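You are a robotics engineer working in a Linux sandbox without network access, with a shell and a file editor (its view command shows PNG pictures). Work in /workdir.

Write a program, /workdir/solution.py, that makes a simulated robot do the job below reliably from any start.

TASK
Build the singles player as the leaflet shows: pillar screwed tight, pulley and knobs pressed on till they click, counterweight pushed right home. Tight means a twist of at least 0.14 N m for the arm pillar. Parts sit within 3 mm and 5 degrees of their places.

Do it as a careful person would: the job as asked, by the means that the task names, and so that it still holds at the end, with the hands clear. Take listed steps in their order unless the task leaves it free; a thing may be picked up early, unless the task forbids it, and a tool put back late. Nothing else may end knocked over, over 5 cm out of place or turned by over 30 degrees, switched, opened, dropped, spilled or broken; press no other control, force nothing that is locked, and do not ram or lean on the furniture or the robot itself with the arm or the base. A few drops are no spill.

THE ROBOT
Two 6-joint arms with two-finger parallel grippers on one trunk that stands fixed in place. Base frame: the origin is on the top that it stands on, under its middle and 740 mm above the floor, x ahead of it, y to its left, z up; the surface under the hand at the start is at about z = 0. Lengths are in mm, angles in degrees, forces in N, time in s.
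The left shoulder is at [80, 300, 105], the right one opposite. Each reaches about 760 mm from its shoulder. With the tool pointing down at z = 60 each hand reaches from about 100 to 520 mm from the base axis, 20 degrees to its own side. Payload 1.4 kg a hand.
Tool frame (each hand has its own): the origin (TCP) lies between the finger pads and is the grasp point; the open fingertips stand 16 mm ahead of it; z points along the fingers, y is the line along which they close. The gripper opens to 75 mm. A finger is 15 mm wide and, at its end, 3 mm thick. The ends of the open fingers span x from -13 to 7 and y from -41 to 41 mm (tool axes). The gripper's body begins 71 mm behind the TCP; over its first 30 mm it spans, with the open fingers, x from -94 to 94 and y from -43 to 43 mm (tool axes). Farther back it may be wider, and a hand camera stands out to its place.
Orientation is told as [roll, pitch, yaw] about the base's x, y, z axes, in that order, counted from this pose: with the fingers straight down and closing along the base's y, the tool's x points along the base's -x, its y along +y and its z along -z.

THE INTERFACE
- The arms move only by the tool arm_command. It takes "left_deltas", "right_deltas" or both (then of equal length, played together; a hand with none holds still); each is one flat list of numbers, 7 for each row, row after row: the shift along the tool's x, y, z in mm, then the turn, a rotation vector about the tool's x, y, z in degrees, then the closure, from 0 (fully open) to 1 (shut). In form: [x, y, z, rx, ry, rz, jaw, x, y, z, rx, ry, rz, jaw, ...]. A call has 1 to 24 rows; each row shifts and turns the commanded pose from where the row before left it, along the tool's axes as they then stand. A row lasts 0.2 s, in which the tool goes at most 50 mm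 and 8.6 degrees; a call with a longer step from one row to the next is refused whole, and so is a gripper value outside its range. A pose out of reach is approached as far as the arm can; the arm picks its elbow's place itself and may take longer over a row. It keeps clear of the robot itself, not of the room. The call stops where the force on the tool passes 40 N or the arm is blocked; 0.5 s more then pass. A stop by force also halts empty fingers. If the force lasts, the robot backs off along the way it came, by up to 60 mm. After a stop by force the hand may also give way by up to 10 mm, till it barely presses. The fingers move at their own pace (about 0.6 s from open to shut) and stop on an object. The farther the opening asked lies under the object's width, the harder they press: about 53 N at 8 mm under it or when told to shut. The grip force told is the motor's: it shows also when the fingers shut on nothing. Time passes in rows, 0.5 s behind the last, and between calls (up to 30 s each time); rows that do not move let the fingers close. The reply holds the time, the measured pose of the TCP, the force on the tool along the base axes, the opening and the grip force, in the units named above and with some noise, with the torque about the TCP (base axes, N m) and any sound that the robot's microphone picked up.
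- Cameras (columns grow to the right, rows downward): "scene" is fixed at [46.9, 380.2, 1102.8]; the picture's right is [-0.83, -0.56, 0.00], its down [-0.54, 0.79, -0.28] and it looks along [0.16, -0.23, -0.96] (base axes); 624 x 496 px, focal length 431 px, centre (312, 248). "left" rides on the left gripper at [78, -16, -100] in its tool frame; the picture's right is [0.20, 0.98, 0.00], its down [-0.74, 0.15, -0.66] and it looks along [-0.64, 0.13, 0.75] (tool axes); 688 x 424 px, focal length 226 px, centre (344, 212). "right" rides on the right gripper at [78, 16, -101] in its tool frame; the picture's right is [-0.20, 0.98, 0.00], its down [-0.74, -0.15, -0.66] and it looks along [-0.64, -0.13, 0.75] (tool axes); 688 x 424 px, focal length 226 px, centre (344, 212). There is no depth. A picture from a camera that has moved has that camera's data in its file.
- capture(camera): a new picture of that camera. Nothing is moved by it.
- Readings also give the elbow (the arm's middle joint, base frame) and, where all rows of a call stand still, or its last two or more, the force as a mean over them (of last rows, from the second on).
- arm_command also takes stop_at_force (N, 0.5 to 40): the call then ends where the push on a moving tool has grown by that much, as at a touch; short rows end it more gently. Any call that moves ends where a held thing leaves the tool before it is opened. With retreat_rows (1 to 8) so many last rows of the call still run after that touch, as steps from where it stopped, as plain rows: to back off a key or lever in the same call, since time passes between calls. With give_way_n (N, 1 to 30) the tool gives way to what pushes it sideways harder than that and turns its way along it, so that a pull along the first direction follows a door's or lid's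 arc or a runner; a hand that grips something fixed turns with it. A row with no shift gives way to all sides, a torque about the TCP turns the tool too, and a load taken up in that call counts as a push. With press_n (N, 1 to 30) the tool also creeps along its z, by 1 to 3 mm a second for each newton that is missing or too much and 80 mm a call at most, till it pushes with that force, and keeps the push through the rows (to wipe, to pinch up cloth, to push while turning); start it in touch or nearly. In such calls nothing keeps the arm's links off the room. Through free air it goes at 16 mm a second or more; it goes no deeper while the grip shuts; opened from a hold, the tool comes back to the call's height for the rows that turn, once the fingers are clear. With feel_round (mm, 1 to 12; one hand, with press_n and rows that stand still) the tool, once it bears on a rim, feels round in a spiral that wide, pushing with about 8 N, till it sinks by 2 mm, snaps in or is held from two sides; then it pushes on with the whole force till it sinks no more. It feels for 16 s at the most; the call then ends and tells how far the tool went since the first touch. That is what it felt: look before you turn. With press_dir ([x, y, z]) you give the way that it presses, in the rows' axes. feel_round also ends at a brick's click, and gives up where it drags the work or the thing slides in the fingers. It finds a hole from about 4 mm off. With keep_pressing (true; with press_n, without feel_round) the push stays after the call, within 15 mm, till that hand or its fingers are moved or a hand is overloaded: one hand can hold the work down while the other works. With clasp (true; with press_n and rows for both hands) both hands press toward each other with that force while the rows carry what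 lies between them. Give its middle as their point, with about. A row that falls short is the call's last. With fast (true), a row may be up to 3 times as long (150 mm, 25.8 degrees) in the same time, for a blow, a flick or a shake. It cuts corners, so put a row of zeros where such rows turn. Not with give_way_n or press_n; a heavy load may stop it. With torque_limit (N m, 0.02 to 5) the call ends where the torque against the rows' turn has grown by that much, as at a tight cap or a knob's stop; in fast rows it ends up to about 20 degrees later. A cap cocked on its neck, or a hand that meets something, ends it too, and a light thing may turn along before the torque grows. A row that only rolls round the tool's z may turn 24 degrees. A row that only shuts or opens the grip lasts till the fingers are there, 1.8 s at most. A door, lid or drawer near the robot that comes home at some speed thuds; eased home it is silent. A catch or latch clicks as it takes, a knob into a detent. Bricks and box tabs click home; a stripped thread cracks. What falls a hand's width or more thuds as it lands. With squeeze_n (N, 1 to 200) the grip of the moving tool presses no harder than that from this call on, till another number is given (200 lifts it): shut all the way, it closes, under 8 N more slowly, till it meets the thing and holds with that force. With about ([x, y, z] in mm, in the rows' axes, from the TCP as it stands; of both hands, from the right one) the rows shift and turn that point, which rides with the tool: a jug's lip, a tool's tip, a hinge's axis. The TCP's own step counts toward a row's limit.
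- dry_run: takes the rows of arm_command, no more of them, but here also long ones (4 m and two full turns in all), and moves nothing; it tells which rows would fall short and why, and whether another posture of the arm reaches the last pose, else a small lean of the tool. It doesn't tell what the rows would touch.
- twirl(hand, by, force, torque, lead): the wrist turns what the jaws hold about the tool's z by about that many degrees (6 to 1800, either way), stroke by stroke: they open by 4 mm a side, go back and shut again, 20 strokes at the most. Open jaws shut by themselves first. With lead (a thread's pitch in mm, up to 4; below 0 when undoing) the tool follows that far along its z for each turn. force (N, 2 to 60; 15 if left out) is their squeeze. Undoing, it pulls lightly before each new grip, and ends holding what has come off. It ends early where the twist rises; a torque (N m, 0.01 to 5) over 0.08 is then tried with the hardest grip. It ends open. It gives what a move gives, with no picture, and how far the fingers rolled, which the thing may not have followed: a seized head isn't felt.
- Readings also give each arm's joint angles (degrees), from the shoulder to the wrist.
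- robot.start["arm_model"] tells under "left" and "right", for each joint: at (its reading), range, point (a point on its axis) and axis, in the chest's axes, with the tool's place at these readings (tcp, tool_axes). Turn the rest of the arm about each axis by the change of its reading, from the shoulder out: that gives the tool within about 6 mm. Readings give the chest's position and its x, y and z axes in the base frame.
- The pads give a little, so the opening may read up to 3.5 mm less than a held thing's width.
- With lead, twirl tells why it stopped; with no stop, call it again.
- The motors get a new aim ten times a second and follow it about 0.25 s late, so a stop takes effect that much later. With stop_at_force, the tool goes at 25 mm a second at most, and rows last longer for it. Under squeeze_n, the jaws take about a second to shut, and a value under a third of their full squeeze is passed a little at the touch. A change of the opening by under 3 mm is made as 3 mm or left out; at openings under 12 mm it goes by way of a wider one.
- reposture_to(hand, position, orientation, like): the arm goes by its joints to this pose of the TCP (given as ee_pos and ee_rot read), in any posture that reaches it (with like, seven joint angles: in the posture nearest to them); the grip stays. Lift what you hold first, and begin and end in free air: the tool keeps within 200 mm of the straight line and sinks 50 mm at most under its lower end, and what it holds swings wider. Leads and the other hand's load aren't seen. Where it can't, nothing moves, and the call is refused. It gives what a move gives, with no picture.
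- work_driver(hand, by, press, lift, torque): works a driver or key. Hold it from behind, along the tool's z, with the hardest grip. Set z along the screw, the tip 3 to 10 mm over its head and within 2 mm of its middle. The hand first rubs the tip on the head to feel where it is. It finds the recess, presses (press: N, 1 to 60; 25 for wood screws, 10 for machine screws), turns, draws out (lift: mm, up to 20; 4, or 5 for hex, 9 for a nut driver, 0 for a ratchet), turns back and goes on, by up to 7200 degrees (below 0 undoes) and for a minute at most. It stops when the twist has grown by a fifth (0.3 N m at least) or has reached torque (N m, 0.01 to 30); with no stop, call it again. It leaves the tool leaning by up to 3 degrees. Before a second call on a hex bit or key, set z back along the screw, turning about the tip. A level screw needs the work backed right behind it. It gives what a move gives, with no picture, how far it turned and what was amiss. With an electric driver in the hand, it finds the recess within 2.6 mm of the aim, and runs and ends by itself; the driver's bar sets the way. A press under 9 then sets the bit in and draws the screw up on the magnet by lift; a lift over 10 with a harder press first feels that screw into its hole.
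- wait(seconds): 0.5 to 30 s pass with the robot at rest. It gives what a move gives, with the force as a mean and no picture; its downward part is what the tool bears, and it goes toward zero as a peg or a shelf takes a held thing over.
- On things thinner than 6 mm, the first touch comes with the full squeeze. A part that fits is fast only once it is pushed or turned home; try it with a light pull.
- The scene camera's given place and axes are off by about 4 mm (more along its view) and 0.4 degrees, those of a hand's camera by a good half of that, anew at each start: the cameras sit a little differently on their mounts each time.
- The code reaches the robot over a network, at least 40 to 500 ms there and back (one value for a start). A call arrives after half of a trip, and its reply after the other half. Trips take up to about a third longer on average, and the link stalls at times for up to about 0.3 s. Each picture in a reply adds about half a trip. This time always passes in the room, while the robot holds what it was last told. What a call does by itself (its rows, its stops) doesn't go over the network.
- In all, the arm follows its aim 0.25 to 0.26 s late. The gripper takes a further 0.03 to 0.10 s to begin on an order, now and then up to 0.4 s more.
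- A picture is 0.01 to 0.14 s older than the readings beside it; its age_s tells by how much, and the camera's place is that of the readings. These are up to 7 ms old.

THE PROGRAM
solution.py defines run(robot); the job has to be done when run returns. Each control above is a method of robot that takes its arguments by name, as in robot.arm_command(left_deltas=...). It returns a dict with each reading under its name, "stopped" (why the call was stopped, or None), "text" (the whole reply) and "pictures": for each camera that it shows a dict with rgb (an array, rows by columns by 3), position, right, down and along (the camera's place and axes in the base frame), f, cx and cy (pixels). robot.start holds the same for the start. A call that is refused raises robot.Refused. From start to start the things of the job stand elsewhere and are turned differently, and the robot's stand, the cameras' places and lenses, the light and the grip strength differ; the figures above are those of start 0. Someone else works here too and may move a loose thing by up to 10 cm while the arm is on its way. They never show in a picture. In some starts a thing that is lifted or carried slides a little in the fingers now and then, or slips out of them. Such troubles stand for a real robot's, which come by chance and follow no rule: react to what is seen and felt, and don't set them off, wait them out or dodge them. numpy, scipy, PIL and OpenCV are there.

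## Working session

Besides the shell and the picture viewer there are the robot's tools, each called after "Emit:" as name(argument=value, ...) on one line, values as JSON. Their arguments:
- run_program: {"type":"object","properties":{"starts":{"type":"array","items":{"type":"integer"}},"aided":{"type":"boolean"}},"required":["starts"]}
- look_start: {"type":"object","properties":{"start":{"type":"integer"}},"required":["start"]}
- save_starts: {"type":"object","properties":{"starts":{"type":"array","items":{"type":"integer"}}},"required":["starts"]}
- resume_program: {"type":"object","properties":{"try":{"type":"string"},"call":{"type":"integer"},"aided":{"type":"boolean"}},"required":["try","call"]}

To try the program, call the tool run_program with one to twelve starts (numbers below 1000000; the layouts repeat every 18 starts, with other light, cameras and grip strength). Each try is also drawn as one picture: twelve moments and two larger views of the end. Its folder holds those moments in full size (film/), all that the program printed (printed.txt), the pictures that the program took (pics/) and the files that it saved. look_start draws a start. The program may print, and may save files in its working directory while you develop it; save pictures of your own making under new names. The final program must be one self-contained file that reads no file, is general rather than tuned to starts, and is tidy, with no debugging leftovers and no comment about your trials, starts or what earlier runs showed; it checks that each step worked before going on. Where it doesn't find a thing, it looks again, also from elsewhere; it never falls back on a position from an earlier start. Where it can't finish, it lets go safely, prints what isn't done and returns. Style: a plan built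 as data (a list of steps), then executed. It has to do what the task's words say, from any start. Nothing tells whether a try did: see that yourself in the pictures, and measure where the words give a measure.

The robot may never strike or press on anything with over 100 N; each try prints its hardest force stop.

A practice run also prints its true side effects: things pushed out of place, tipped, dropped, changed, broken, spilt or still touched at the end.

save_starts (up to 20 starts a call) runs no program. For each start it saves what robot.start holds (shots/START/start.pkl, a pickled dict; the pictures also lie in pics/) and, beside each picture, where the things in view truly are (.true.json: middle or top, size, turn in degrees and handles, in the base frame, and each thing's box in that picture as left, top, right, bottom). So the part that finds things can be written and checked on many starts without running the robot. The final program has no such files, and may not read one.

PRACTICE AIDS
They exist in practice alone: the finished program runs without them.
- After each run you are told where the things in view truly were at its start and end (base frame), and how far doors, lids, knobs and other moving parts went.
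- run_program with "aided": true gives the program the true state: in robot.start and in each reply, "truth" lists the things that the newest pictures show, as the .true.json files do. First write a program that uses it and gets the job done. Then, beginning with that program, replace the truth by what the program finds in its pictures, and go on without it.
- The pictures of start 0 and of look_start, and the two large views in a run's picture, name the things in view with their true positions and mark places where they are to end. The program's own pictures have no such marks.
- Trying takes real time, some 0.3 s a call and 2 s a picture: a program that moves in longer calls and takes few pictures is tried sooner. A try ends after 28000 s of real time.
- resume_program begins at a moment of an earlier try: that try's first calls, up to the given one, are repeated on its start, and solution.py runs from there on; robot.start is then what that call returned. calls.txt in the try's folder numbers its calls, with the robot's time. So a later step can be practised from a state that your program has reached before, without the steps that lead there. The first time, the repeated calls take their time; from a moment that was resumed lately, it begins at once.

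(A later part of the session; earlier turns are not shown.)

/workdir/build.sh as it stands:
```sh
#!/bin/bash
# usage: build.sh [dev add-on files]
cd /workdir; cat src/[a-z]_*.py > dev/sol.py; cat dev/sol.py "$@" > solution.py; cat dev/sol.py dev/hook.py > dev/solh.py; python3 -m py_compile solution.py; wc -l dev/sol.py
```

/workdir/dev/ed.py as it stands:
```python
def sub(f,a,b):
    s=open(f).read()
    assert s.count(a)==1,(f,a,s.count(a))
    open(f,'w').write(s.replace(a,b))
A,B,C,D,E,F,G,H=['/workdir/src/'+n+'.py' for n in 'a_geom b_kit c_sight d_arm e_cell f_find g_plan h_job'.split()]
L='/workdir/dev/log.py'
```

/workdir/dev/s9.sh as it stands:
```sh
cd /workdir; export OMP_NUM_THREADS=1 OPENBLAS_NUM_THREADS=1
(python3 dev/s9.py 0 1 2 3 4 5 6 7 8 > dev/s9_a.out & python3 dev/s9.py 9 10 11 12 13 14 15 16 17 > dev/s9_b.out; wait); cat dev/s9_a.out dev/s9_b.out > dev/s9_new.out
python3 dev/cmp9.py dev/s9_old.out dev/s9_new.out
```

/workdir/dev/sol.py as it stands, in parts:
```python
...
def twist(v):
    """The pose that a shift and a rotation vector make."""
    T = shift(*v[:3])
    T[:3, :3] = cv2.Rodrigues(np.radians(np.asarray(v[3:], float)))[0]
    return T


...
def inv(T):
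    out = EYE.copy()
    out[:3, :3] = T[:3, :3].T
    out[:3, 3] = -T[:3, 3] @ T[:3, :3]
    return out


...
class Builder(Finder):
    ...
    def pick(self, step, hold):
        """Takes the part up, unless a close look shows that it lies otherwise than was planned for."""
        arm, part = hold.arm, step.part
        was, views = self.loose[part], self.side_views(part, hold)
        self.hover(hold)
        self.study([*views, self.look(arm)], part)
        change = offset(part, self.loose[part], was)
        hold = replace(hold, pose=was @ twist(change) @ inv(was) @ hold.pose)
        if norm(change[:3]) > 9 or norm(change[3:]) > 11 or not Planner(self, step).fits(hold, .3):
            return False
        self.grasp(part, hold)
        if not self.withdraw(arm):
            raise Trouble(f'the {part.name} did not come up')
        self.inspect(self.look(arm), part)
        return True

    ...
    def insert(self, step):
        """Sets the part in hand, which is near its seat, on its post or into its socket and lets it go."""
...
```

Emit:
run_program(starts=[165,183,201], aided=true)

```text
start 165: the program ran to its end; ended at 443 s after 465 calls; force stops 0; side effects: none; picture: runs/035_start165/film.png
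truly, at the start (base frame, mm): walnut plinth middle [277.0, 135.0, 51.0], turned 167.0 degrees; brass bearing middle [141.0, 356.0, 10.0], turned -169.0 degrees; platter hub middle [216.0, 367.0, 18.0], turned -124.0 degrees; idler wheel middle [220.0, -204.0, 17.0], turned 6.0 degrees; spoked platter middle [401.0, 446.0, 13.0], turned -70.0 degrees; singles adapter middle [162.0, -80.0, 15.0], turned 154.0 degrees; arm rest middle [400.0, -235.0, 32.0], turned -90.0 degrees; tone arm middle [308.0, -89.0, 19.0], turned -90.0 degrees; counterweight middle [305.0, -165.0, 23.0], turned -90.0 degrees; motor pulley middle [138.0, 464.0, 8.0], turned 88.0 degrees; arm pillar middle [447.0, -153.0, 21.0], turned 72.0 degrees; speed knob middle [424.0, -271.0, 17.0], turned -89.0 degrees; volume knob middle [286.0, -288.0, 17.0], turned 103.0 degrees; blue work mat middle [305.0, 110.0, 7.0], turned -90.0 degrees; singles player leaflet middle [582.0, 97.0, 133.0], turned -89.0 degrees
truly, at the end (base frame, mm): walnut plinth middle [277.0, 135.0, 51.0], turned 167.0 degrees; brass bearing middle [313.0, 121.0, 51.0], turned -86.0 degrees; idler wheel middle [220.0, -204.0, 17.0], turned 6.0 degrees; spoked platter middle [401.0, 446.0, 13.0], turned -70.0 degrees; singles adapter middle [162.0, -80.0, 15.0], turned 154.0 degrees; arm rest middle [400.0, -235.0, 32.0], turned -90.0 degrees; tone arm middle [308.0, -89.0, 19.0], turned -90.0 degrees; counterweight middle [305.0, -165.0, 23.0], turned -90.0 degrees; motor pulley middle [138.0, 464.0, 8.0], turned 88.0 degrees; arm pillar middle [447.0, -153.0, 21.0], turned 72.0 degrees; speed knob middle [424.0, -271.0, 17.0], turned -89.0 degrees; volume knob middle [286.0, -288.0, 17.0], turned 103.0 degrees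; blue work mat middle [305.0, 110.0, 7.0], turned -90.0 degrees
calls 465 pictures 48 wall 612 cpu 85 sim 442.8

start 183: the program ran to its end; ended at 410 s after 395 calls; force stops 0; side effects: none; picture: runs/035_start183/film.png
truly, at the start (base frame, mm): walnut plinth middle [277.0, 135.0, 51.0], turned 167.0 degrees; brass bearing middle [141.0, 356.0, 10.0], turned -169.0 degrees; platter hub middle [216.0, 367.0, 18.0], turned -124.0 degrees; idler wheel middle [220.0, -204.0, 17.0], turned 6.0 degrees; spoked platter middle [401.0, 446.0, 13.0], turned -70.0 degrees; singles adapter middle [162.0, -80.0, 15.0], turned 154.0 degrees; arm rest middle [400.0, -235.0, 32.0], turned -90.0 degrees; tone arm middle [308.0, -89.0, 19.0], turned -90.0 degrees; counterweight middle [305.0, -165.0, 23.0], turned -90.0 degrees; motor pulley middle [138.0, 464.0, 8.0], turned 88.0 degrees; arm pillar middle [447.0, -153.0, 21.0], turned 72.0 degrees; speed knob middle [424.0, -271.0, 17.0], turned -89.0 degrees; volume knob middle [286.0, -288.0, 17.0], turned 103.0 degrees; blue work mat middle [305.0, 110.0, 7.0], turned -90.0 degrees; singles player leaflet middle [582.0, 97.0, 133.0], turned -89.0 degrees
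truly, at the end (base frame, mm): walnut plinth middle [277.0, 135.0, 51.0], turned 167.0 degrees; brass bearing middle [313.0, 121.0, 51.0], turned -87.0 degrees; platter hub middle [216.0, 367.0, 18.0], turned -124.0 degrees; idler wheel middle [220.0, -204.0, 17.0], turned 6.0 degrees; spoked platter middle [401.0, 446.0, 13.0], turned -70.0 degrees; singles adapter middle [162.0, -80.0, 15.0], turned 154.0 degrees; arm rest middle [400.0, -235.0, 32.0], turned -90.0 degrees; tone arm middle [308.0, -89.0, 19.0], turned -90.0 degrees; counterweight middle [305.0, -165.0, 23.0], turned -90.0 degrees; motor pulley middle [138.0, 464.0, 8.0], turned 88.0 degrees; arm pillar middle [447.0, -153.0, 21.0], turned 72.0 degrees; speed knob middle [424.0, -271.0, 17.0], turned -89.0 degrees; volume knob middle [286.0, -288.0, 17.0], turned 103.0 degrees; blue work mat middle [305.0, 110.0, 7.0], turned -90.0 degrees
calls 395 pictures 46 wall 523 cpu 55 sim 409.5

start 201: the program ran to its end; ended at 349 s after 202 calls; force stops 0; side effects: none; picture: runs/035_start201/film.png
truly, at the start (base frame, mm): walnut plinth middle [277.0, 135.0, 51.0], turned 167.0 degrees; brass bearing middle [141.0, 356.0, 10.0], turned -169.0 degrees; platter hub middle [216.0, 367.0, 18.0], turned -124.0 degrees; idler wheel middle [220.0, -204.0, 17.0], turned 6.0 degrees; spoked platter middle [401.0, 446.0, 13.0], turned -70.0 degrees; singles adapter middle [162.0, -80.0, 15.0], turned 154.0 degrees; arm rest middle [400.0, -235.0, 32.0], turned -90.0 degrees; tone arm middle [308.0, -89.0, 19.0], turned -90.0 degrees; counterweight middle [305.0, -165.0, 23.0], turned -90.0 degrees; motor pulley middle [138.0, 464.0, 8.0], turned 88.0 degrees; arm pillar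 middle [447.0, -153.0, 21.0], turned 72.0 degrees; speed knob middle [424.0, -271.0, 17.0], turned -89.0 degrees; volume knob middle [286.0, -288.0, 17.0], turned 103.0 degrees; blue work mat middle [305.0, 110.0, 7.0], turned -90.0 degrees; singles player leaflet middle [582.0, 97.0, 133.0], turned -89.0 degrees
truly, at the end (base frame, mm): walnut plinth middle [277.0, 135.0, 51.0], turned 167.0 degrees; brass bearing middle [313.0, 121.0, 51.0], turned -81.0 degrees; platter hub middle [216.0, 367.0, 18.0], turned -124.0 degrees; idler wheel middle [220.0, -204.0, 17.0], turned 6.0 degrees; spoked platter middle [401.0, 446.0, 13.0], turned -70.0 degrees; singles adapter middle [162.0, -80.0, 15.0], turned 154.0 degrees; arm rest middle [400.0, -235.0, 32.0], turned -90.0 degrees; tone arm middle [308.0, -89.0, 19.0], turned -90.0 degrees; counterweight middle [305.0, -165.0, 23.0], turned -90.0 degrees; motor pulley middle [138.0, 464.0, 8.0], turned 88.0 degrees; speed knob middle [424.0, -271.0, 17.0], turned -89.0 degrees; volume knob middle [286.0, -288.0, 17.0], turned 103.0 degrees; blue work mat middle [305.0, 110.0, 7.0], turned -90.0 degrees
calls 202 pictures 43 wall 457 cpu 41 sim 349.1
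```

```bash
cd /workdir; for s in 165 183 201; do echo "== $s"; sed -n '/checkpoint/,$p' runs/035_start$s/log.txt | grep -v "creep\|seat sup\|push" | cut -c1-200 | head -30; done
```

```text
== 165
== checkpoint 110: built 0
[131 t258] plan brass bearing left to [220. 570.   0.] cost [2.  0.4] q [-37. -24. 147.  58.  90.  23.] [-76.  12. 120.  47.  77.  86.]
[134 t262] study bearing merit [0.91 0.87] change [-0.6 -0.1 -0.6 -2.4  3.6  0. ] at [141. 357.   9.] 21  TRUE [141.0, 356.0, 10.0] yaw -169.0 tilt 22
[145 t262] plan brass bearing left to [220. 570.   0.] cost [0.8 0.9] q [-19. -17. 145.  60.  97. -37.] [-83.  17. 121.  46.  62.  77.]
   [179] arm_command : left hand out of reach, approached as far as the arm can: row 18 (row 18: the arm would meet the robot's body; short by 8.0 mm and 1.0 degrees)
[183 t282] study bearing merit [0.92 0.88] change [-0.4 -0.2  0.3 -2.6 -0.3  0. ] at [141. 357.  10.] 22  TRUE [141.0, 356.0, 10.0] yaw -169.0 tilt 22
[187 t282] plan brass bearing left to [220. 570.   0.] cost [0.3 0.9] q [-23. -17. 145.  60.  96. -34.] [-83.  17. 121.  46.  62.  77.]
   [189] arm_command : left hand out of reach, approached as far as the arm can: row 3 (row 3: the arm would meet the robot's body; short by 2.0 mm and 4.0 degrees)
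[193 t288] study bearing merit [0.92 0.88] change [ 0.6  0.   0.1  1.7 -1.3  0. ] at [141. 357.  10.] 23  TRUE [141.0, 356.0, 10.0] yaw -169.0 tilt 22
[218 t288] plan brass bearing left to [220. 570.   0.] cost [2.  0.6] q [-37. -13. 143.  60.  88.  14.] [-80.  14. 121.  46.  70.  82.]
[350 t316] study bearing merit [0.92 0.88] change [-0.7 -0.9 -0.2  1.6  2.   0. ] at [141. 356.   9.] 21  TRUE [141.0, 356.0, 10.0] yaw -169.0 tilt 22
[359 t316] plan brass bearing left to [220. 570.   0.] cost [0.8 0.9] q [-19. -16. 144.  60.  97. -35.] [-83.  17. 121.  46.  62.  77.]
[368 t329] study bearing merit [0.92 0.89] change [ 0.1  1.2  0.1 -1.5 -0.5  0. ] at [141. 357.  10.] 21  TRUE [141.0, 356.0, 10.0] yaw -169.0 tilt 22
[381 t329] plan brass bearing left to [220. 570.   0.] cost [0.8 0.9] q [-18. -17. 145.  60.  97. -38.] [-83.  17. 121.  46.  62.  77.]
   [383] arm_command : left hand out of reach, approached as far as the arm can: row 3 (row 3: the arm would meet the robot's body; short by 2.0 mm and 4.0 degrees)
[387 t335] study bearing merit [0.92 0.88] change [ 0.2 -0.9 -0.1 -2.9  0.1  0. ] at [141. 357.  10.] 21  TRUE [141.0, 356.0, 10.0] yaw -169.0 tilt 22
[391 t335] plan brass bearing left to [220. 570.   0.] cost [0.3 0.9] q [-21. -17. 145.  60.  96. -35.] [-83.  17. 121.  46.  62.  77.]
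   [393] arm_command : left hand out of reach, approached as far as the arm can: row 2 (row 2: the arm would meet the robot's body; short by 2.0 mm and 5.0 degrees)
[397 t340] study bearing merit [0.91 0.88] change [ 0.5 -0.1  0.3  0.8 -2.1  0. ] at [141. 357.  10.] 23  TRUE [141.0, 356.0, 10.0] yaw -169.0 tilt 22
[402 t345] grasp left lean 7 width -2.1 miss [ 0.2 -0.3 -0.2 -0.1 -0.8 -0.2]
[404 t347]   held sup 0.9 210 slid [4.1 0.5 1.8 0.  0.  0. ] 
[408 t357]   held sup 0.89 212 slid [4.4 0.5 1.4 0.  0.  0. ] 
[416 t365] study bearing merit [0.9  0.87] change [0.  1.1 0.  0.  0.  0. ] at [222. 567.   5.] 0  TRUE [221.0, 566.0, 5.0] yaw 17.0 tilt 0
[416 t365] plan brass bearing left final cost [0. 0.] q [-58.   7. 121.  36.  92.  -1.] [ 36.   5. 113.  47.  89. -10.]
[419 t370] study bearing merit [0.88 0.84] change [ 0.1 -1.2  0.   0.   0.   0. ] at [222. 568.   5.] 0  TRUE [221.0, 566.0, 5.0] yaw 17.0 tilt 0
[423 t375] grasp left lean 15 width -1.5 miss [ 0.4 -0.4  0.7 -0.1  0.4  0.1]
[425 t377]   held sup 0.84 215 slid [ 0.1  0.4 -0.8  0.   0.   0. ] 
[429 t384]   held sup 0.79 215 slid [ 0.4  0.4 -1.2  0.   0.   0. ]  TRUE rel[ 0.1 -0.5 54. ] yaw -87.0 tilt 0
[435 t389]   held sup 0.78 215 slid [ 0.7  0.5 -1.7  0.   0.   0. ]  TRUE rel[-1.3  1.2 49. ] yaw -87.0 tilt 0
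   [443] arm_command press_n=8 feel_round=9 : the left tool went since the first touch: [-0.4, -0.3, -3.2]
== 183
== checkpoint 110: built 0
[137 t245] plan brass bearing left to [220. 570.   0.] cost [2.  0.6] q [-35. -13. 143.  61.  88.  13.] [-80.  15. 120.  46.  69.  81.]
[287 t290] study bearing merit [0.88 0.82] change [-1.1  1.  -0.1  2.7  2.4  0. ] at [141. 356.   9.] 20  TRUE [141.0, 356.0, 10.0] yaw -169.0 tilt 22
[295 t290] plan brass bearing left to [220. 570.   0.] cost [0.8 0.9] q [-19. -16. 144.  60.  97. -36.] [-83.  18. 121.  46.  62.  77.]
[304 t305] study bearing merit [0.9  0.84] change [-0.7  1.   0.  -0.9  1.2  0. ] at [140. 357.   9.] 19  TRUE [141.0, 356.0, 10.0] yaw -169.0 tilt 22
[314 t305] plan brass bearing left to [220. 570.   0.] cost [0.8 0.9] q [-17. -15. 144.  60.  98. -37.] [-83.  18. 121.  46.  62.  77.]
   [316] arm_command : left hand out of reach, approached as far as the arm can: row 4 (row 4: the arm would meet the robot's body; short by 1.0 mm and 3.0 degrees)
[320 t313] study bearing merit [0.89 0.84] change [ 0.4 -0.4  0.  -2.3 -0.7  0. ] at [140. 357.   9.] 20  TRUE [141.0, 356.0, 10.0] yaw -169.0 tilt 22
[325 t313] plan brass bearing left to [220. 570.   0.] cost [0.3 0.9] q [-21. -15. 144.  60.  97. -34.] [-83.  18. 121.  46.  62.  77.]
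   [327] arm_command : left hand out of reach, approached as far as the arm can: row 3 (row 3: the arm would meet the robot's body; short by 2.0 mm and 4.0 degrees)
[331 t319] study bearing merit [0.89 0.83] change [ 0.2 -0.1  0.2  1.1 -1.   0. ] at [140. 357.   9.] 21  TRUE [141.0, 356.0, 10.0] yaw -169.0 tilt 22
[335 t324] grasp left lean 9 width -2.0 miss [-0.3  3.7  0.9 -0.9  0.  -0.4]
[337 t326]   held sup 0.86 212 slid [5.6 0.6 2.4 0.  0.  0. ] 
[341 t336]   held sup 0.83 214 slid [6.  0.5 1.7 0.  0.  0. ] 
[348 t345] study bearing merit [0.88 0.84] change [-0.1  0.7  0.   0.   0.   0. ] at [224. 568.   5.] 0  TRUE [224.0, 567.0, 5.0] yaw 15.0 tilt 0
[348 t345] plan brass bearing left final cost [0. 0.] q [-58.   8. 120.  36.  92.  -2.] [ 36.   5. 113.  47.  89. -10.]
[351 t350] study bearing merit [0.81 0.74] change [ 0.2 -3.   0.   0.   0.   0. ] at [225. 571.   5.] 0  TRUE [224.0, 567.0, 5.0] yaw 15.0 tilt 0
[355 t356] grasp left lean 15 width -1.6 miss [ 0.4  0.1 -0.1 -0.2  0.3  0. ]
[357 t357]   held sup 0.74 219 slid [ 0.5  0.4 -1.3  0.   0.   0. ] 
[361 t365]   held sup 0.72 222 slid [ 0.9  0.3 -1.8  0.   0.   0. ]  TRUE rel[ 2.  -0.1 60. ] yaw -88.0 tilt 1
[364 t367]   held sup 0.64 222 slid [ 1.3  0.3 -2.6  0.   0.   0. ]  TRUE rel[ 2.  -0.1 51. ] yaw -88.0 tilt 0
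[375 t379] enter 41.7 of 46.5
[392 t401] check bearing merit [0.74 0.71] [ 0.7 -0.1  1.2  0.   0.9  0. ] fast False  TRUE rel[-0.1  0.4  0. ] yaw -87.0 tilt 1 plinth [277.0, 135.0] 167.0
== 201
== checkpoint 111: built 0
[123 t232] plan brass bearing left to [220. 570.   0.] cost [0.8 0.9] q [-18. -15. 144.  60.  98. -37.] [-83.  18. 121.  46.  62.  77.]
   [125] arm_command : left hand out of reach, approached as far as the arm can: row 21 (row 21: the arm would meet the robot's body; short by 3.0 mm and 3.0 degrees)
[129 t242] study bearing merit [0.87 0.81] change [-0.3  0.2  0.3 -3.6 -0.5  0. ] at [140. 358.   9.] 20  TRUE [141.0, 356.0, 10.0] yaw -169.0 tilt 22
[133 t242] plan brass bearing left to [220. 570.   0.] cost [0.3 0.9] q [-21. -16. 144.  60.  97. -36.] [-83.  18. 121.  46.  62.  77.]
   [135] arm_command : left hand out of reach, approached as far as the arm can: row 3 (row 3: the arm would meet the robot's body; short by 4.0 mm and 7.0 degrees)
[139 t248] study bearing merit [0.89 0.83] change [ 0.7 -0.2  0.2  0.  -2.   0. ] at [140. 358.  10.] 22  TRUE [141.0, 356.0, 10.0] yaw -169.0 tilt 22
[143 t252] grasp left lean 8 width -1.9 miss [-0.1 -0.5 -0.3  0.1  0.2  0. ]
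[145 t254]   held sup 0.86 209 slid [4.3 0.8 1.4 0.  0.  0. ] 
[149 t264]   held sup 0.82 209 slid [4.7 0.7 0.7 0.  0.  0. ] 
[156 t272] study bearing merit [0.85 0.79] change [-0.4  1.   0.   0.   0.   0. ] at [225. 568.   5.] 0  TRUE [225.0, 567.0, 5.0] yaw 20.0 tilt 0
[156 t272] plan brass bearing left final cost [0. 0.] q [-58.   8. 120.  36.  92.  -2.] [ 36.   5. 113.  47.  89. -10.]
[159 t277] study bearing merit [0.78 0.69] change [ 0.8 -3.5  0.   0.   0.   0. ] at [225. 572.   5.] 0  TRUE [225.0, 567.0, 5.0] yaw 20.0 tilt 0
[162 t282] grasp left lean 15 width -2.0 miss [-0.9  2.3 -0.8 -0.2  0.1 -0.2]
[164 t283]   held sup 0.71 222 slid [ 0.9  0.9 -1.2  0.   0.   0. ] 
[168 t290]   held sup 0.65 223 slid [ 1.5  1.  -2.3  0.   0.   0. ]  TRUE rel[ 6.1 -4.3 59. ] yaw -82.0 tilt 0
[171 t293]   held sup 0.68 225 slid [ 1.8  0.9 -2.6  0.   0.   0. ]  TRUE rel[ 0.8  0.7 51. ] yaw -82.0 tilt 1
   [180] arm_command press_n=8 feel_round=9 : the left tool went since the first touch: [-0.2, -0.4, -3.6]
[183 t321] enter 40.2 of 46.5
[199 t341] check bearing merit [0.73 0.67] [ 0.3 -0.3  0.7  0.1  1.4  0. ] fast False  TRUE rel[-0.1  0.4  0. ] yaw -81.0 tilt 1 plinth [277.0, 135.0] 167.0
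```

```bash
cd /workdir; export OMP_NUM_THREADS=1 OPENBLAS_NUM_THREADS=1; cat > /tmp/e.py <<'EOF'
import sys; sys.path.insert(0,'/workdir/dev')
from ed import *
sub(H,'''        hold = replace(hold, pose=was @ twist(change) @ inv(was) @ hold.pose)
''','''        followed = change * np.repeat((1, not hold.sweep), 3)       # wide open fingers have to stay level
        hold = replace(hold, pose=was @ twist(followed) @ inv(was) @ hold.pose)
''')
EOF
python3 /tmp/e.py; ./build.sh dev/hook.py dev/log.py; python3 dev/lint.py dev/sol.py; cp dev/s9_new.out dev/s9_old.out; bash dev/s9.sh
```

```text
2283 dev/sol.py
undefined set()
unused ['_']
attributes never set ['LEVELS', 'PITCH']
long lines []
0 knob:R-45/-45 => L-38/-38 | 4 4
1 9 9
2 9 9
OLD 3 beari:!!no hand can take the brass bearing to its seat hub:L-7/-7 pulle:L0/-15@152,600>L38/-53 wheel:R-23/-23 platt:L-15/-15 adapt:L-15/-15 pilla:R-36/36@190,0>L-7/-7+l0x11 rest:R-23/-23 arm:L-23/-23 count:R0/0@199,0>R-15/-15+l-10 knob:R-30/-30 knob:R-7/-7@190,0>L-7/-7 11
NEW 3 beari:L25/37@220,570>L-15/-15 hub:L-7/-7 pulle:L0/-15@152,600>L38/-53 wheel:R-23/-23 platt:L-15/-15 adapt:L-15/-15 pilla:R-30/44@220,-150>R-15/-15+l0x11 rest:R-23/-23 arm:L-23/-23 count:R0/0@199,0>R-15/-15+l-10 knob:R-30/-30 knob:R-7/-7@190,0>L-7/-7 15
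4 knob:R-45/-45 => R-38/-38 | 4 4
5 8 8
6 pilla:R-30/44@100,-60>L-15/-15+l-7x11 => R-8/-8@165,-14>L-45/45+l-7x11 | arm:R-45/-45 => R-38/-38 | 7 10
7 9 8
8 pilla:R-36/52+r0x11 => R7/7@354,-455>R-45/45+r0x11 | 5 9
9 4 4
10 pilla:R-38/52+l0x11 => R-38/36@160,0>L-7/-7+l0x11 | knob:L-45/-45 => L-38/-38 | 5 6
11 10 9
12 pilla:L-29/44@250,-30>L-15/-15+l-7x11 => R-15/-15@161,-15>L-45/45+l-7x11 | 6 10
13 5 5
14 4 4
15 11 10
16 4 4
17 5 5
```

```bash
cd /workdir; rm -rf dev/src_036; cp -r src dev/src_036; df -h /workdir | tail -1; du -sh runs
```

```text
/dev/vda        252G  5.2G   77G   7% /
2.8G	runs
```

Emit:
run_program(starts=[162,163,219,166,168,170,172,173,174,175,176,177], aided=true)

```text
start 162: the program ran to its end; ended at 1145 s after 719 calls; force stops 0; side effects: none; picture: runs/036_start162/film.png
truly, at the start (base frame, mm): walnut plinth middle [340.0, 160.0, 51.0], turned -90.0 degrees; brass bearing middle [196.0, 175.0, 11.0], turned 63.0 degrees; platter hub middle [140.0, 534.0, 10.0], turned -26.0 degrees; idler wheel middle [207.0, -134.0, 17.0], turned 159.0 degrees; spoked platter middle [418.0, 526.0, 13.0], turned 24.0 degrees; singles adapter middle [146.0, 47.0, 7.0], turned -59.0 degrees; arm rest middle [450.0, -185.0, 32.0], turned -90.0 degrees; tone arm middle [358.0, -39.0, 19.0], turned -90.0 degrees; counterweight middle [355.0, -115.0, 23.0], turned -90.0 degrees; arm pillar middle [492.0, -108.0, 21.0], turned 32.0 degrees; speed knob middle [337.0, -229.0, 17.0], turned -25.0 degrees; volume knob middle [287.0, -237.0, 17.0], turned 62.0 degrees; blue work mat middle [355.0, 160.0, 7.0], turned -90.0 degrees; singles player leaflet middle [644.0, 170.0, 133.0], turned -90.0 degrees
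truly, at the end (base frame, mm): walnut plinth middle [341.0, 160.0, 51.0], turned -90.0 degrees; brass bearing middle [346.0, 198.0, 51.0], turned -67.0 degrees; platter hub middle [345.0, 198.0, 66.0], turned -119.0 degrees; idler wheel middle [377.0, 229.0, 55.0], turned -97.0 degrees; spoked platter middle [345.0, 198.0, 71.0], turned 0.0 degrees; singles adapter middle [345.0, 198.0, 83.0], turned -4.0 degrees; motor pulley middle [395.0, 247.0, 56.0], turned -85.0 degrees; speed knob middle [255.0, 272.0, 56.0], turned 80.0 degrees; blue work mat middle [355.0, 160.0, 7.0], turned -90.0 degrees
T 525 arm the tone arm is not where it was
calls 719 pictures 114 wall 2225 cpu 98 sim 1145.0

start 163: the program ran to its end; ended at 1035 s after 691 calls; force stops 0; side effects: none; picture: runs/036_start163/film.png
truly, at the start (base frame, mm): walnut plinth middle [360.0, 252.0, 51.0], turned 10.0 degrees; platter hub middle [148.0, 536.0, 10.0], turned 19.0 degrees; idler wheel middle [146.0, -56.0, 9.0], turned -134.0 degrees; spoked platter middle [393.0, 615.0, 13.0], turned 178.0 degrees; singles adapter middle [236.0, -54.0, 15.0], turned 39.0 degrees; arm rest middle [450.0, -85.0, 32.0], turned -90.0 degrees; tone arm middle [358.0, 61.0, 19.0], turned -90.0 degrees; counterweight middle [355.0, -15.0, 23.0], turned -90.0 degrees; motor pulley middle [269.0, 595.0, 16.0], turned -109.0 degrees; arm pillar middle [491.0, 22.0, 21.0], turned 170.0 degrees; speed knob middle [387.0, -129.0, 17.0], turned -100.0 degrees; volume knob middle [338.0, -107.0, 17.0], turned 48.0 degrees; blue work mat middle [355.0, 260.0, 7.0], turned -90.0 degrees; singles player leaflet middle [639.0, 277.0, 133.0], turned -90.0 degrees
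truly, at the end (base frame, mm): walnut plinth middle [360.0, 252.0, 51.0], turned 10.0 degrees; platter hub middle [322.0, 251.0, 66.0], turned -60.0 degrees; idler wheel middle [286.0, 276.0, 55.0], turned -94.0 degrees; spoked platter middle [322.0, 250.0, 71.0], turned 100.0 degrees; singles adapter middle [323.0, 251.0, 83.0], turned 94.0 degrees; arm rest middle [465.0, 237.0, 70.0], turned -171.0 degrees; tone arm middle [463.0, 270.0, 89.0], turned 10.0 degrees; counterweight middle [445.0, 351.0, 90.0], turned 10.0 degrees; arm pillar middle [449.0, 326.0, 75.0], turned 126.0 degrees; speed knob middle [265.0, 148.0, 56.0], turned -60.0 degrees; volume knob middle [419.0, 177.0, 56.0], turned 88.0 degrees; blue work mat middle [355.0, 260.0, 7.0], turned -90.0 degrees
calls 691 pictures 108 wall 2067 cpu 99 sim 1035.0

start 219: the program ran to its end; ended at 1593 s after 1051 calls; force stops 0; side effects: none; picture: runs/036_start219/film.png
truly, at the start (base frame, mm): walnut plinth middle [277.0, 135.0, 51.0], turned 167.0 degrees; brass bearing middle [141.0, 356.0, 10.0], turned -169.0 degrees; platter hub middle [216.0, 367.0, 18.0], turned -124.0 degrees; spoked platter middle [401.0, 446.0, 13.0], turned -70.0 degrees; singles adapter middle [162.0, -80.0, 15.0], turned 154.0 degrees; arm rest middle [400.0, -235.0, 32.0], turned -90.0 degrees; tone arm middle [308.0, -89.0, 19.0], turned -90.0 degrees; counterweight middle [305.0, -165.0, 23.0], turned -90.0 degrees; arm pillar middle [447.0, -153.0, 21.0], turned 72.0 degrees; speed knob middle [424.0, -271.0, 17.0], turned -89.0 degrees; volume knob middle [286.0, -288.0, 17.0], turned 103.0 degrees; blue work mat middle [305.0, 110.0, 7.0], turned -90.0 degrees; singles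 player leaflet middle [582.0, 97.0, 133.0], turned -89.0 degrees
truly, at the end (base frame, mm): walnut plinth middle [277.0, 135.0, 51.0], turned 167.0 degrees; platter hub middle [313.0, 122.0, 66.0], turned 143.0 degrees; idler wheel middle [336.0, 85.0, 55.0], turned 139.0 degrees; spoked platter middle [314.0, 121.0, 71.0], turned -113.0 degrees; singles adapter middle [313.0, 122.0, 83.0], turned -113.0 degrees; arm rest middle [187.0, 189.0, 70.0], turned -13.0 degrees; tone arm middle [176.0, 158.0, 89.0], turned 167.0 degrees; motor pulley middle [350.0, 63.0, 56.0], turned 116.0 degrees; speed knob middle [406.0, 194.0, 56.0], turned -12.0 degrees; volume knob middle [253.0, 227.0, 56.0], turned 119.0 degrees; blue work mat middle [305.0, 110.0, 7.0], turned -90.0 degrees
T 139 bearing the left arm was stopped
T 786 arm the tone arm did not come up
calls 1051 pictures 141 wall 2838 cpu 105 sim 1592.9

start 166: the program ran to its end; ended at 1139 s after 775 calls; force stops 0; side effects: none; picture: runs/036_start166/film.png
truly, at the start (base frame, mm): walnut plinth middle [369.0, 141.0, 51.0], turned -84.0 degrees; brass bearing middle [99.0, 168.0, 5.0], turned 172.0 degrees; platter hub middle [148.0, 386.0, 10.0], turned 161.0 degrees; idler wheel middle [189.0, -157.0, 13.0], turned -165.0 degrees; spoked platter middle [439.0, 520.0, 13.0], turned 73.0 degrees; singles adapter middle [125.0, 28.0, 7.0], turned 151.0 degrees; arm rest middle [450.0, -185.0, 32.0], turned -90.0 degrees; tone arm middle [358.0, -39.0, 19.0], turned -90.0 degrees; counterweight middle [355.0, -115.0, 23.0], turned -90.0 degrees; motor pulley middle [271.0, 532.0, 16.0], turned -161.0 degrees; arm pillar middle [489.0, -135.0, 21.0], turned 57.0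 degrees; speed knob middle [373.0, -235.0, 17.0], turned 126.0 degrees; volume knob middle [323.0, -162.0, 17.0], turned -177.0 degrees; blue work mat middle [355.0, 160.0, 7.0], turned -90.0 degrees; singles player leaflet middle [637.0, 169.0, 133.0], turned -91.0 degrees
truly, at the end (base frame, mm): walnut plinth middle [369.0, 141.0, 51.0], turned -84.0 degrees; spoked platter middle [371.0, 180.0, 71.0], turned 4.0 degrees; arm rest middle [348.0, 37.0, 71.0], turned -83.0 degrees; tone arm middle [382.0, 35.0, 89.0], turned -82.0 degrees; counterweight middle [463.0, 52.0, 90.0], turned -82.0 degrees; arm pillar middle [438.0, 48.0, 75.0], turned -59.0 degrees; speed knob middle [272.0, 243.0, 56.0], turned 132.0 degrees; volume knob middle [291.0, 87.0, 56.0], turned -156.0 degrees; blue work mat middle [355.0, 160.0, 7.0], turned -90.0 degrees
calls 775 pictures 105 wall 2412 cpu 166 sim 1139.4

start 168: the program ran to its end; ended at 1431 s after 943 calls; force stops 0; side effects: none; picture: runs/036_start168/film.png
truly, at the start (base frame, mm): walnut plinth middle [358.0, 32.0, 51.0], turned 2.0 degrees; brass bearing middle [139.0, 102.0, 5.0], turned -173.0 degrees; platter hub middle [135.0, 222.0, 10.0], turned -28.0 degrees; idler wheel middle [167.0, 30.0, 9.0], turned -127.0 degrees; spoked platter middle [387.0, 353.0, 13.0], turned 4.0 degrees; singles adapter middle [197.0, -277.0, 14.0], turned 40.0 degrees; arm rest middle [450.0, -335.0, 32.0], turned -90.0 degrees; tone arm middle [358.0, -189.0, 19.0], turned -90.0 degrees; counterweight middle [355.0, -265.0, 23.0], turned -90.0 degrees; motor pulley middle [225.0, 279.0, 16.0], turned -112.0 degrees; arm pillar middle [443.0, -240.0, 21.0], turned 109.0 degrees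; speed knob middle [331.0, -379.0, 17.0], turned -132.0 degrees; volume knob middle [315.0, -335.0, 17.0], turned -90.0 degrees; blue work mat middle [355.0, 10.0, 7.0], turned -90.0 degrees; singles player leaflet middle [629.0, -11.0, 133.0], turned -91.0 degrees
truly, at the end (base frame, mm): walnut plinth middle [359.0, 32.0, 51.0], turned 2.0 degrees; platter hub middle [321.0, 36.0, 66.0], turned -176.0 degrees; idler wheel middle [289.0, 66.0, 55.0], turned -95.0 degrees; spoked platter middle [320.0, 37.0, 71.0], turned -88.0 degrees; singles adapter middle [321.0, 36.0, 83.0], turned 14.0 degrees; arm rest middle [459.0, 4.0, 70.0], turned 1.0 degrees; tone arm middle [462.0, 37.0, 89.0], turned 1.0 degrees; counterweight middle [456.0, 119.0, 90.0], turned 1.0 degrees; arm pillar middle [457.0, 94.0, 75.0], turned -167.0 degrees; speed knob middle [250.0, -58.0, 56.0], turned -71.0 degrees; volume knob middle [407.0, -50.0, 56.0], turned -58.0 degrees
calls 943 pictures 112 wall 3090 cpu 118 sim 1431.3

start 170: the program ran to its end; ended at 896 s after 619 calls; force stops 0; side effects: none; picture: runs/036_start170/film.png
truly, at the start (base frame, mm): walnut plinth middle [308.0, -224.0, 51.0], turned 84.0 degrees; brass bearing middle [98.0, 98.0, 5.0], turned 152.0 degrees; platter hub middle [68.0, -115.0, 10.0], turned -80.0 degrees; idler wheel middle [250.0, -585.0, 17.0], turned -90.0 degrees; spoked platter middle [437.0, 101.0, 13.0], turned -170.0 degrees; singles adapter middle [211.0, -520.0, 15.0], turned 134.0 degrees; arm rest middle [450.0, -585.0, 32.0], turned -90.0 degrees; tone arm middle [474.0, -290.0, 19.0], turned -174.0 degrees; counterweight middle [355.0, -515.0, 23.0], turned -90.0 degrees; motor pulley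 middle [211.0, 89.0, 16.0], turned 117.0 degrees; arm pillar middle [483.0, -540.0, 21.0], turned 70.0 degrees; speed knob middle [332.0, -561.0, 17.0], turned 176.0 degrees; volume knob middle [248.0, -634.0, 17.0], turned -179.0 degrees; blue work mat middle [355.0, -240.0, 7.0], turned -90.0 degrees
truly, at the end (base frame, mm): walnut plinth middle [308.0, -224.0, 51.0], turned 84.0 degrees; brass bearing middle [300.0, -261.0, 51.0], turned 79.0 degrees; platter hub middle [300.0, -261.0, 66.0], turned -148.0 degrees; idler wheel middle [265.0, -288.0, 55.0], turned 9.0 degrees; spoked platter middle [300.0, -261.0, 71.0], turned 174.0 degrees; singles adapter middle [300.0, -261.0, 83.0], turned -157.0 degrees; arm rest middle [350.0, -127.0, 70.0], turned -95.0 degrees; tone arm middle [318.0, -119.0, 89.0], turned 85.0 degrees; counterweight middle [236.0, -116.0, 90.0], turned 85.0 degrees; arm pillar middle [260.0, -118.0, 75.0], turned 152.0 degrees; speed knob middle [382.0, -344.0, 56.0], turned -145.0 degrees; volume knob middle [396.0, -187.0, 56.0], turned -95.0 degrees; blue work mat middle [355.0, -240.0, 7.0], turned -90.0 degrees
calls 619 pictures 103 wall 1905 cpu 81 sim 895.7

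start 172: the program ran to its end; ended at 1144 s after 756 calls; force stops 0; side effects: none; picture: runs/036_start172/film.png
truly, at the start (base frame, mm): walnut plinth middle [306.0, 195.0, 51.0], turned -164.0 degrees; brass bearing middle [217.0, 371.0, 13.0], turned 16.0 degrees; platter hub middle [92.0, 477.0, 10.0], turned -178.0 degrees; idler wheel middle [185.0, -129.0, 13.0], turned -118.0 degrees; spoked platter middle [467.0, 504.0, 13.0], turned -105.0 degrees; singles adapter middle [245.0, -43.0, 15.0], turned 63.0 degrees; arm rest middle [450.0, -185.0, 32.0], turned -90.0 degrees; tone arm middle [418.0, -30.0, 19.0], turned -91.0 degrees; counterweight middle [355.0, -115.0, 23.0], turned -90.0 degrees; motor pulley middle [227.0, 435.0, 16.0], turned 148.0 degrees; arm pillar middle [426.0, -127.0, 21.0], turned 60.0 degrees; speed knob middle [331.0, -230.0, 17.0], turned 41.0 degrees; volume knob middle [315.0, -185.0, 17.0], turned -90.0 degrees; blue work mat middle [355.0, 160.0, 7.0], turned -90.0 degrees; singles player leaflet middle [644.0, 153.0, 133.0], turned -90.0 degrees
truly, at the end (base frame, mm): walnut plinth middle [306.0, 195.0, 51.0], turned -164.0 degrees; brass bearing middle [345.0, 201.0, 51.0], turned -48.0 degrees; platter hub middle [344.0, 200.0, 66.0], turned 77.0 degrees; idler wheel middle [383.0, 179.0, 55.0], turned -130.0 degrees; spoked platter middle [345.0, 200.0, 71.0], turned -74.0 degrees; singles adapter middle [345.0, 201.0, 83.0], turned 112.0 degrees; arm rest middle [202.0, 198.0, 70.0], turned 16.0 degrees; tone arm middle [207.0, 165.0, 89.0], turned -164.0 degrees; counterweight middle [234.0, 87.0, 90.0], turned -164.0 degrees; motor pulley middle [405.0, 167.0, 56.0],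 turned 89.0 degrees; arm pillar middle [226.0, 112.0, 75.0], turned -16.0 degrees; speed knob middle [390.0, 309.0, 56.0], turned 59.0 degrees; volume knob middle [240.0, 263.0, 56.0], turned 16.0 degrees; blue work mat middle [355.0, 160.0, 7.0], turned -90.0 degrees
T 302 adapter the singles adapter is not where it was
calls 756 pictures 117 wall 2257 cpu 88 sim 1144.4

start 173: the program ran to its end; ended at 1167 s after 760 calls; force stops 0; side effects: none; picture: runs/036_start173/film.png
truly, at the start (base frame, mm): walnut plinth middle [344.0, -262.0, 51.0], turned 169.0 degrees; brass bearing middle [68.0, -163.0, 5.0], turned 46.0 degrees; platter hub middle [260.0, 70.0, 18.0], turned -91.0 degrees; idler wheel middle [92.0, -507.0, 9.0], turned 12.0 degrees; spoked platter middle [424.0, 109.0, 13.0], turned 100.0 degrees; singles adapter middle [246.0, -558.0, 15.0], turned 66.0 degrees; arm rest middle [452.0, -570.0, 32.0], turned -90.0 degrees; tone arm middle [361.0, -424.0, 19.0], turned -90.0 degrees; counterweight middle [358.0, -499.0, 23.0], turned -90.0 degrees; motor pulley middle [210.0, 79.0, 16.0], turned 103.0 degrees; arm pillar middle [420.0, -485.0, 21.0], turned -73.0 degrees; speed knob middle [395.0, -623.0, 17.0], turned 48.0 degrees; volume knob middle [317.0, -569.0, 17.0], turned -90.0 degrees; blue work mat middle [360.0, -224.0, 7.0], turned -90.0 degrees
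truly, at the end (base frame, mm): walnut plinth middle [344.0, -262.0, 51.0], turned 169.0 degrees; brass bearing middle [381.0, -273.0, 51.0], turned -98.0 degrees; platter hub middle [381.0, -274.0, 66.0], turned -146.0 degrees; idler wheel middle [405.0, -310.0, 55.0], turned 61.0 degrees; spoked platter middle [382.0, -274.0, 71.0], turned 79.0 degrees; singles adapter middle [381.0, -274.0, 83.0], turned 115.0 degrees; arm rest middle [252.0, -212.0, 70.0], turned -11.0 degrees; tone arm middle [242.0, -243.0, 89.0], turned 169.0 degrees; counterweight middle [231.0, -324.0, 90.0], turned 169.0 degrees; motor pulley middle [420.0, -331.0, 56.0], turned 32.0 degrees; arm pillar middle [235.0, -300.0, 75.0], turned -121.0 degrees; speed knob middle [470.0, -198.0, 56.0], turned 114.0 degrees; volume knob middle [316.0, -171.0, 56.0], turned -26.0 degrees; blue work mat middle [360.0, -224.0, 7.0], turned -90.0 degrees
calls 760 pictures 107 wall 2209 cpu 82 sim 1166.5

start 174: the program ran to its end; ended at 1032 s after 699 calls; force stops 0; side effects: none; picture: runs/036_start174/film.png
truly, at the start (base frame, mm): walnut plinth middle [340.0, 160.0, 51.0], turned -90.0 degrees; brass bearing middle [212.0, 358.0, 13.0], turned 37.0 degrees; platter hub middle [214.0, 434.0, 18.0], turned 106.0 degrees; idler wheel middle [136.0, -60.0, 9.0], turned 37.0 degrees; spoked platter middle [423.0, 462.0, 13.0], turned 87.0 degrees; singles adapter middle [121.0, 206.0, 7.0], turned -19.0 degrees; arm rest middle [450.0, -185.0, 32.0], turned -90.0 degrees; tone arm middle [491.0, 103.0, 19.0], turned 179.0 degrees; counterweight middle [355.0, -115.0, 23.0], turned -90.0 degrees; motor pulley middle [267.0, 529.0, 16.0], turned -126.0 degrees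; arm pillar middle [429.0, -66.0, 21.0], turned -131.0 degrees; speed knob middle [392.0, -223.0, 17.0], turned 83.0 degrees; volume knob middle [329.0, -240.0, 17.0], turned 126.0 degrees; blue work mat middle [355.0, 160.0, 7.0], turned -90.0 degrees; singles player leaflet middle [636.0, 189.0, 133.0], turned -92.0 degrees
truly, at the end (base frame, mm): walnut plinth middle [340.0, 161.0, 51.0], turned -90.0 degrees; platter hub middle [345.0, 199.0, 66.0], turned 47.0 degrees; idler wheel middle [376.0, 229.0, 55.0], turned 126.0 degrees; spoked platter middle [344.0, 199.0, 71.0], turned 90.0 degrees; singles adapter middle [345.0, 198.0, 83.0], turned -110.0 degrees; arm rest middle [308.0, 62.0, 71.0], turned -91.0 degrees; tone arm middle [341.0, 58.0, 89.0], turned -92.0 degrees; counterweight middle [423.0, 60.0, 90.0], turned -92.0 degrees; arm pillar middle [398.0, 60.0, 75.0], turned -157.0 degrees; speed knob middle [254.0, 273.0, 56.0], turned -174.0 degrees; volume knob middle [256.0, 116.0, 56.0], turned 170.0 degrees; blue work mat middle [355.0, 160.0, 7.0], turned -90.0 degrees
calls 699 pictures 110 wall 2219 cpu 123 sim 1032.2

start 175: the program ran to its end; ended at 1026 s after 708 calls; force stops 0; side effects: none; picture: runs/036_start175/film.png
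truly, at the start (base frame, mm): walnut plinth middle [357.0, 252.0, 51.0], turned -11.0 degrees; brass bearing middle [205.0, 551.0, 13.0], turned -81.0 degrees; platter hub middle [139.0, 441.0, 10.0], turned 37.0 degrees; idler wheel middle [206.0, -48.0, 17.0], turned -10.0 degrees; spoked platter middle [368.0, 565.0, 13.0], turned 89.0 degrees; singles adapter middle [152.0, 73.0, 7.0], turned -145.0 degrees; arm rest middle [451.0, -89.0, 32.0], turned -90.0 degrees; tone arm middle [359.0, 56.0, 19.0], turned -90.0 degrees; motor pulley middle [54.0, 543.0, 8.0], turned 23.0 degrees; arm pillar middle [479.0, -46.0, 21.0], turned 91.0 degrees; speed knob middle [416.0, -89.0, 17.0], turned 135.0 degrees; volume knob middle [316.0, -89.0, 17.0], turned -90.0 degrees; blue work mat middle [355.0, 256.0, 7.0], turned -90.0 degrees; singles player leaflet middle [636.0, 270.0, 133.0], turned -88.0 degrees
truly, at the end (base frame, mm): walnut plinth middle [358.0, 252.0, 51.0], turned -11.0 degrees; platter hub middle [321.0, 264.0, 66.0], turned -49.0 degrees; idler wheel middle [297.0, 300.0, 55.0], turned 9.0 degrees; spoked platter middle [321.0, 264.0, 71.0], turned 80.0 degrees; singles adapter middle [322.0, 264.0, 83.0], turned -80.0 degrees; arm rest middle [450.0, 202.0, 70.0], turned 169.0 degrees; tone arm middle [460.0, 234.0, 89.0], turned -11.0 degrees; counterweight middle [471.0, 315.0, 90.0], turned -11.0 degrees; arm pillar middle [467.0, 291.0, 75.0], turned 41.0 degrees; speed knob middle [232.0, 188.0, 56.0], turned 168.0 degrees; volume knob middle [387.0, 161.0, 56.0], turned -57.0 degrees; blue work mat middle [356.0, 256.0, 7.0], turned -90.0 degrees
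calls 708 pictures 110 wall 2022 cpu 74 sim 1026.4

start 176: the program ran to its end; ended at 1089 s after 722 calls; force stops 0; side effects: none; picture: runs/036_start176/film.png
truly, at the start (base frame, mm): walnut plinth middle [372.0, 258.0, 51.0], turned -169.0 degrees; brass bearing middle [192.0, 426.0, 10.0], turned -20.0 degrees; platter hub middle [235.0, 559.0, 18.0], turned 52.0 degrees; idler wheel middle [216.0, -102.0, 17.0], turned 156.0 degrees; spoked platter middle [409.0, 607.0, 13.0], turned 64.0 degrees; singles adapter middle [151.0, -14.0, 7.0], turned -118.0 degrees; arm rest middle [450.0, -85.0, 32.0], turned -90.0 degrees; tone arm middle [358.0, 61.0, 19.0], turned -90.0 degrees; counterweight middle [355.0, -15.0, 23.0], turned -90.0 degrees; motor pulley middle [64.0, 516.0, 8.0], turned -17.0 degrees; arm pillar middle [419.0, 3.0, 21.0], turned -43.0 degrees; speed knob middle [387.0, -100.0, 17.0], turned 12.0 degrees; volume knob middle [310.0, -116.0, 17.0], turned 82.0 degrees; blue work mat middle [355.0, 260.0, 7.0], turned -90.0 degrees; singles player leaflet middle [635.0, 260.0, 133.0], turned -90.0 degrees
truly, at the end (base frame, mm): walnut plinth middle [373.0, 258.0, 51.0], turned -169.0 degrees; spoked platter middle [411.0, 261.0, 71.0], turned 10.0 degrees; arm rest middle [269.0, 271.0, 70.0], turned -170.0 degrees; tone arm middle [271.0, 238.0, 89.0], turned -170.0 degrees; arm pillar middle [285.0, 183.0, 75.0], turned -151.0 degrees; speed knob middle [467.0, 363.0, 56.0], turned 83.0 degrees; blue work mat middle [356.0, 260.0, 7.0], turned -90.0 degrees
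T 123 bearing the left arm was stopped
calls 722 pictures 111 wall 2337 cpu 111 sim 1088.7

start 177: the program ran to its end; ended at 1298 s after 725 calls; force stops 0; side effects: none; picture: runs/036_start177/film.png
truly, at the start (base frame, mm): walnut plinth middle [370.0, 135.0, 51.0], turned 0.0 degrees; brass bearing middle [207.0, 278.0, 13.0], turned -3.0 degrees; platter hub middle [251.0, 387.0, 18.0], turned -176.0 degrees; idler wheel middle [228.0, -154.0, 17.0], turned 100.0 degrees; spoked platter middle [468.0, 530.0, 13.0], turned 149.0 degrees; singles adapter middle [111.0, 138.0, 7.0], turned -62.0 degrees; arm rest middle [455.0, -163.0, 32.0], turned -90.0 degrees; tone arm middle [313.0, -20.0, 19.0], turned -96.0 degrees; counterweight middle [360.0, -93.0, 23.0], turned -90.0 degrees; motor pulley middle [104.0, 459.0, 8.0], turned -18.0 degrees; arm pillar middle [469.0, -120.0, 21.0], turned 120.0 degrees; speed knob middle [386.0, -134.0, 17.0], turned -135.0 degrees; volume knob middle [340.0, -217.0, 17.0], turned 124.0 degrees; blue work mat middle [361.0, 182.0, 7.0], turned -90.0 degrees; singles player leaflet middle [643.0, 50.0, 133.0], turned -91.0 degrees
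truly, at the end (base frame, mm): walnut plinth middle [370.0, 135.0, 51.0], turned 0.0 degrees; platter hub middle [332.0, 140.0, 66.0], turned 124.0 degrees; idler wheel middle [300.0, 170.0, 55.0], turned 146.0 degrees; spoked platter middle [331.0, 140.0, 71.0], turned 90.0 degrees; singles adapter middle [332.0, 139.0, 83.0], turned -31.0 degrees; arm rest middle [469.0, 103.0, 70.0], turned 179.0 degrees; tone arm middle [473.0, 136.0, 89.0], turned -1.0 degrees; counterweight middle [470.0, 219.0, 90.0], turned -1.0 degrees; arm pillar middle [469.0, 193.0, 75.0], turned 81.0 degrees; speed knob middle [258.0, 48.0, 56.0], turned -105.0 degrees; volume knob middle [415.0, 51.0, 56.0], turned 108.0 degrees; blue work mat middle [361.0, 182.0, 7.0], turned -90.0 degrees
calls 725 pictures 109 wall 2517 cpu 85 sim 1297.5
```

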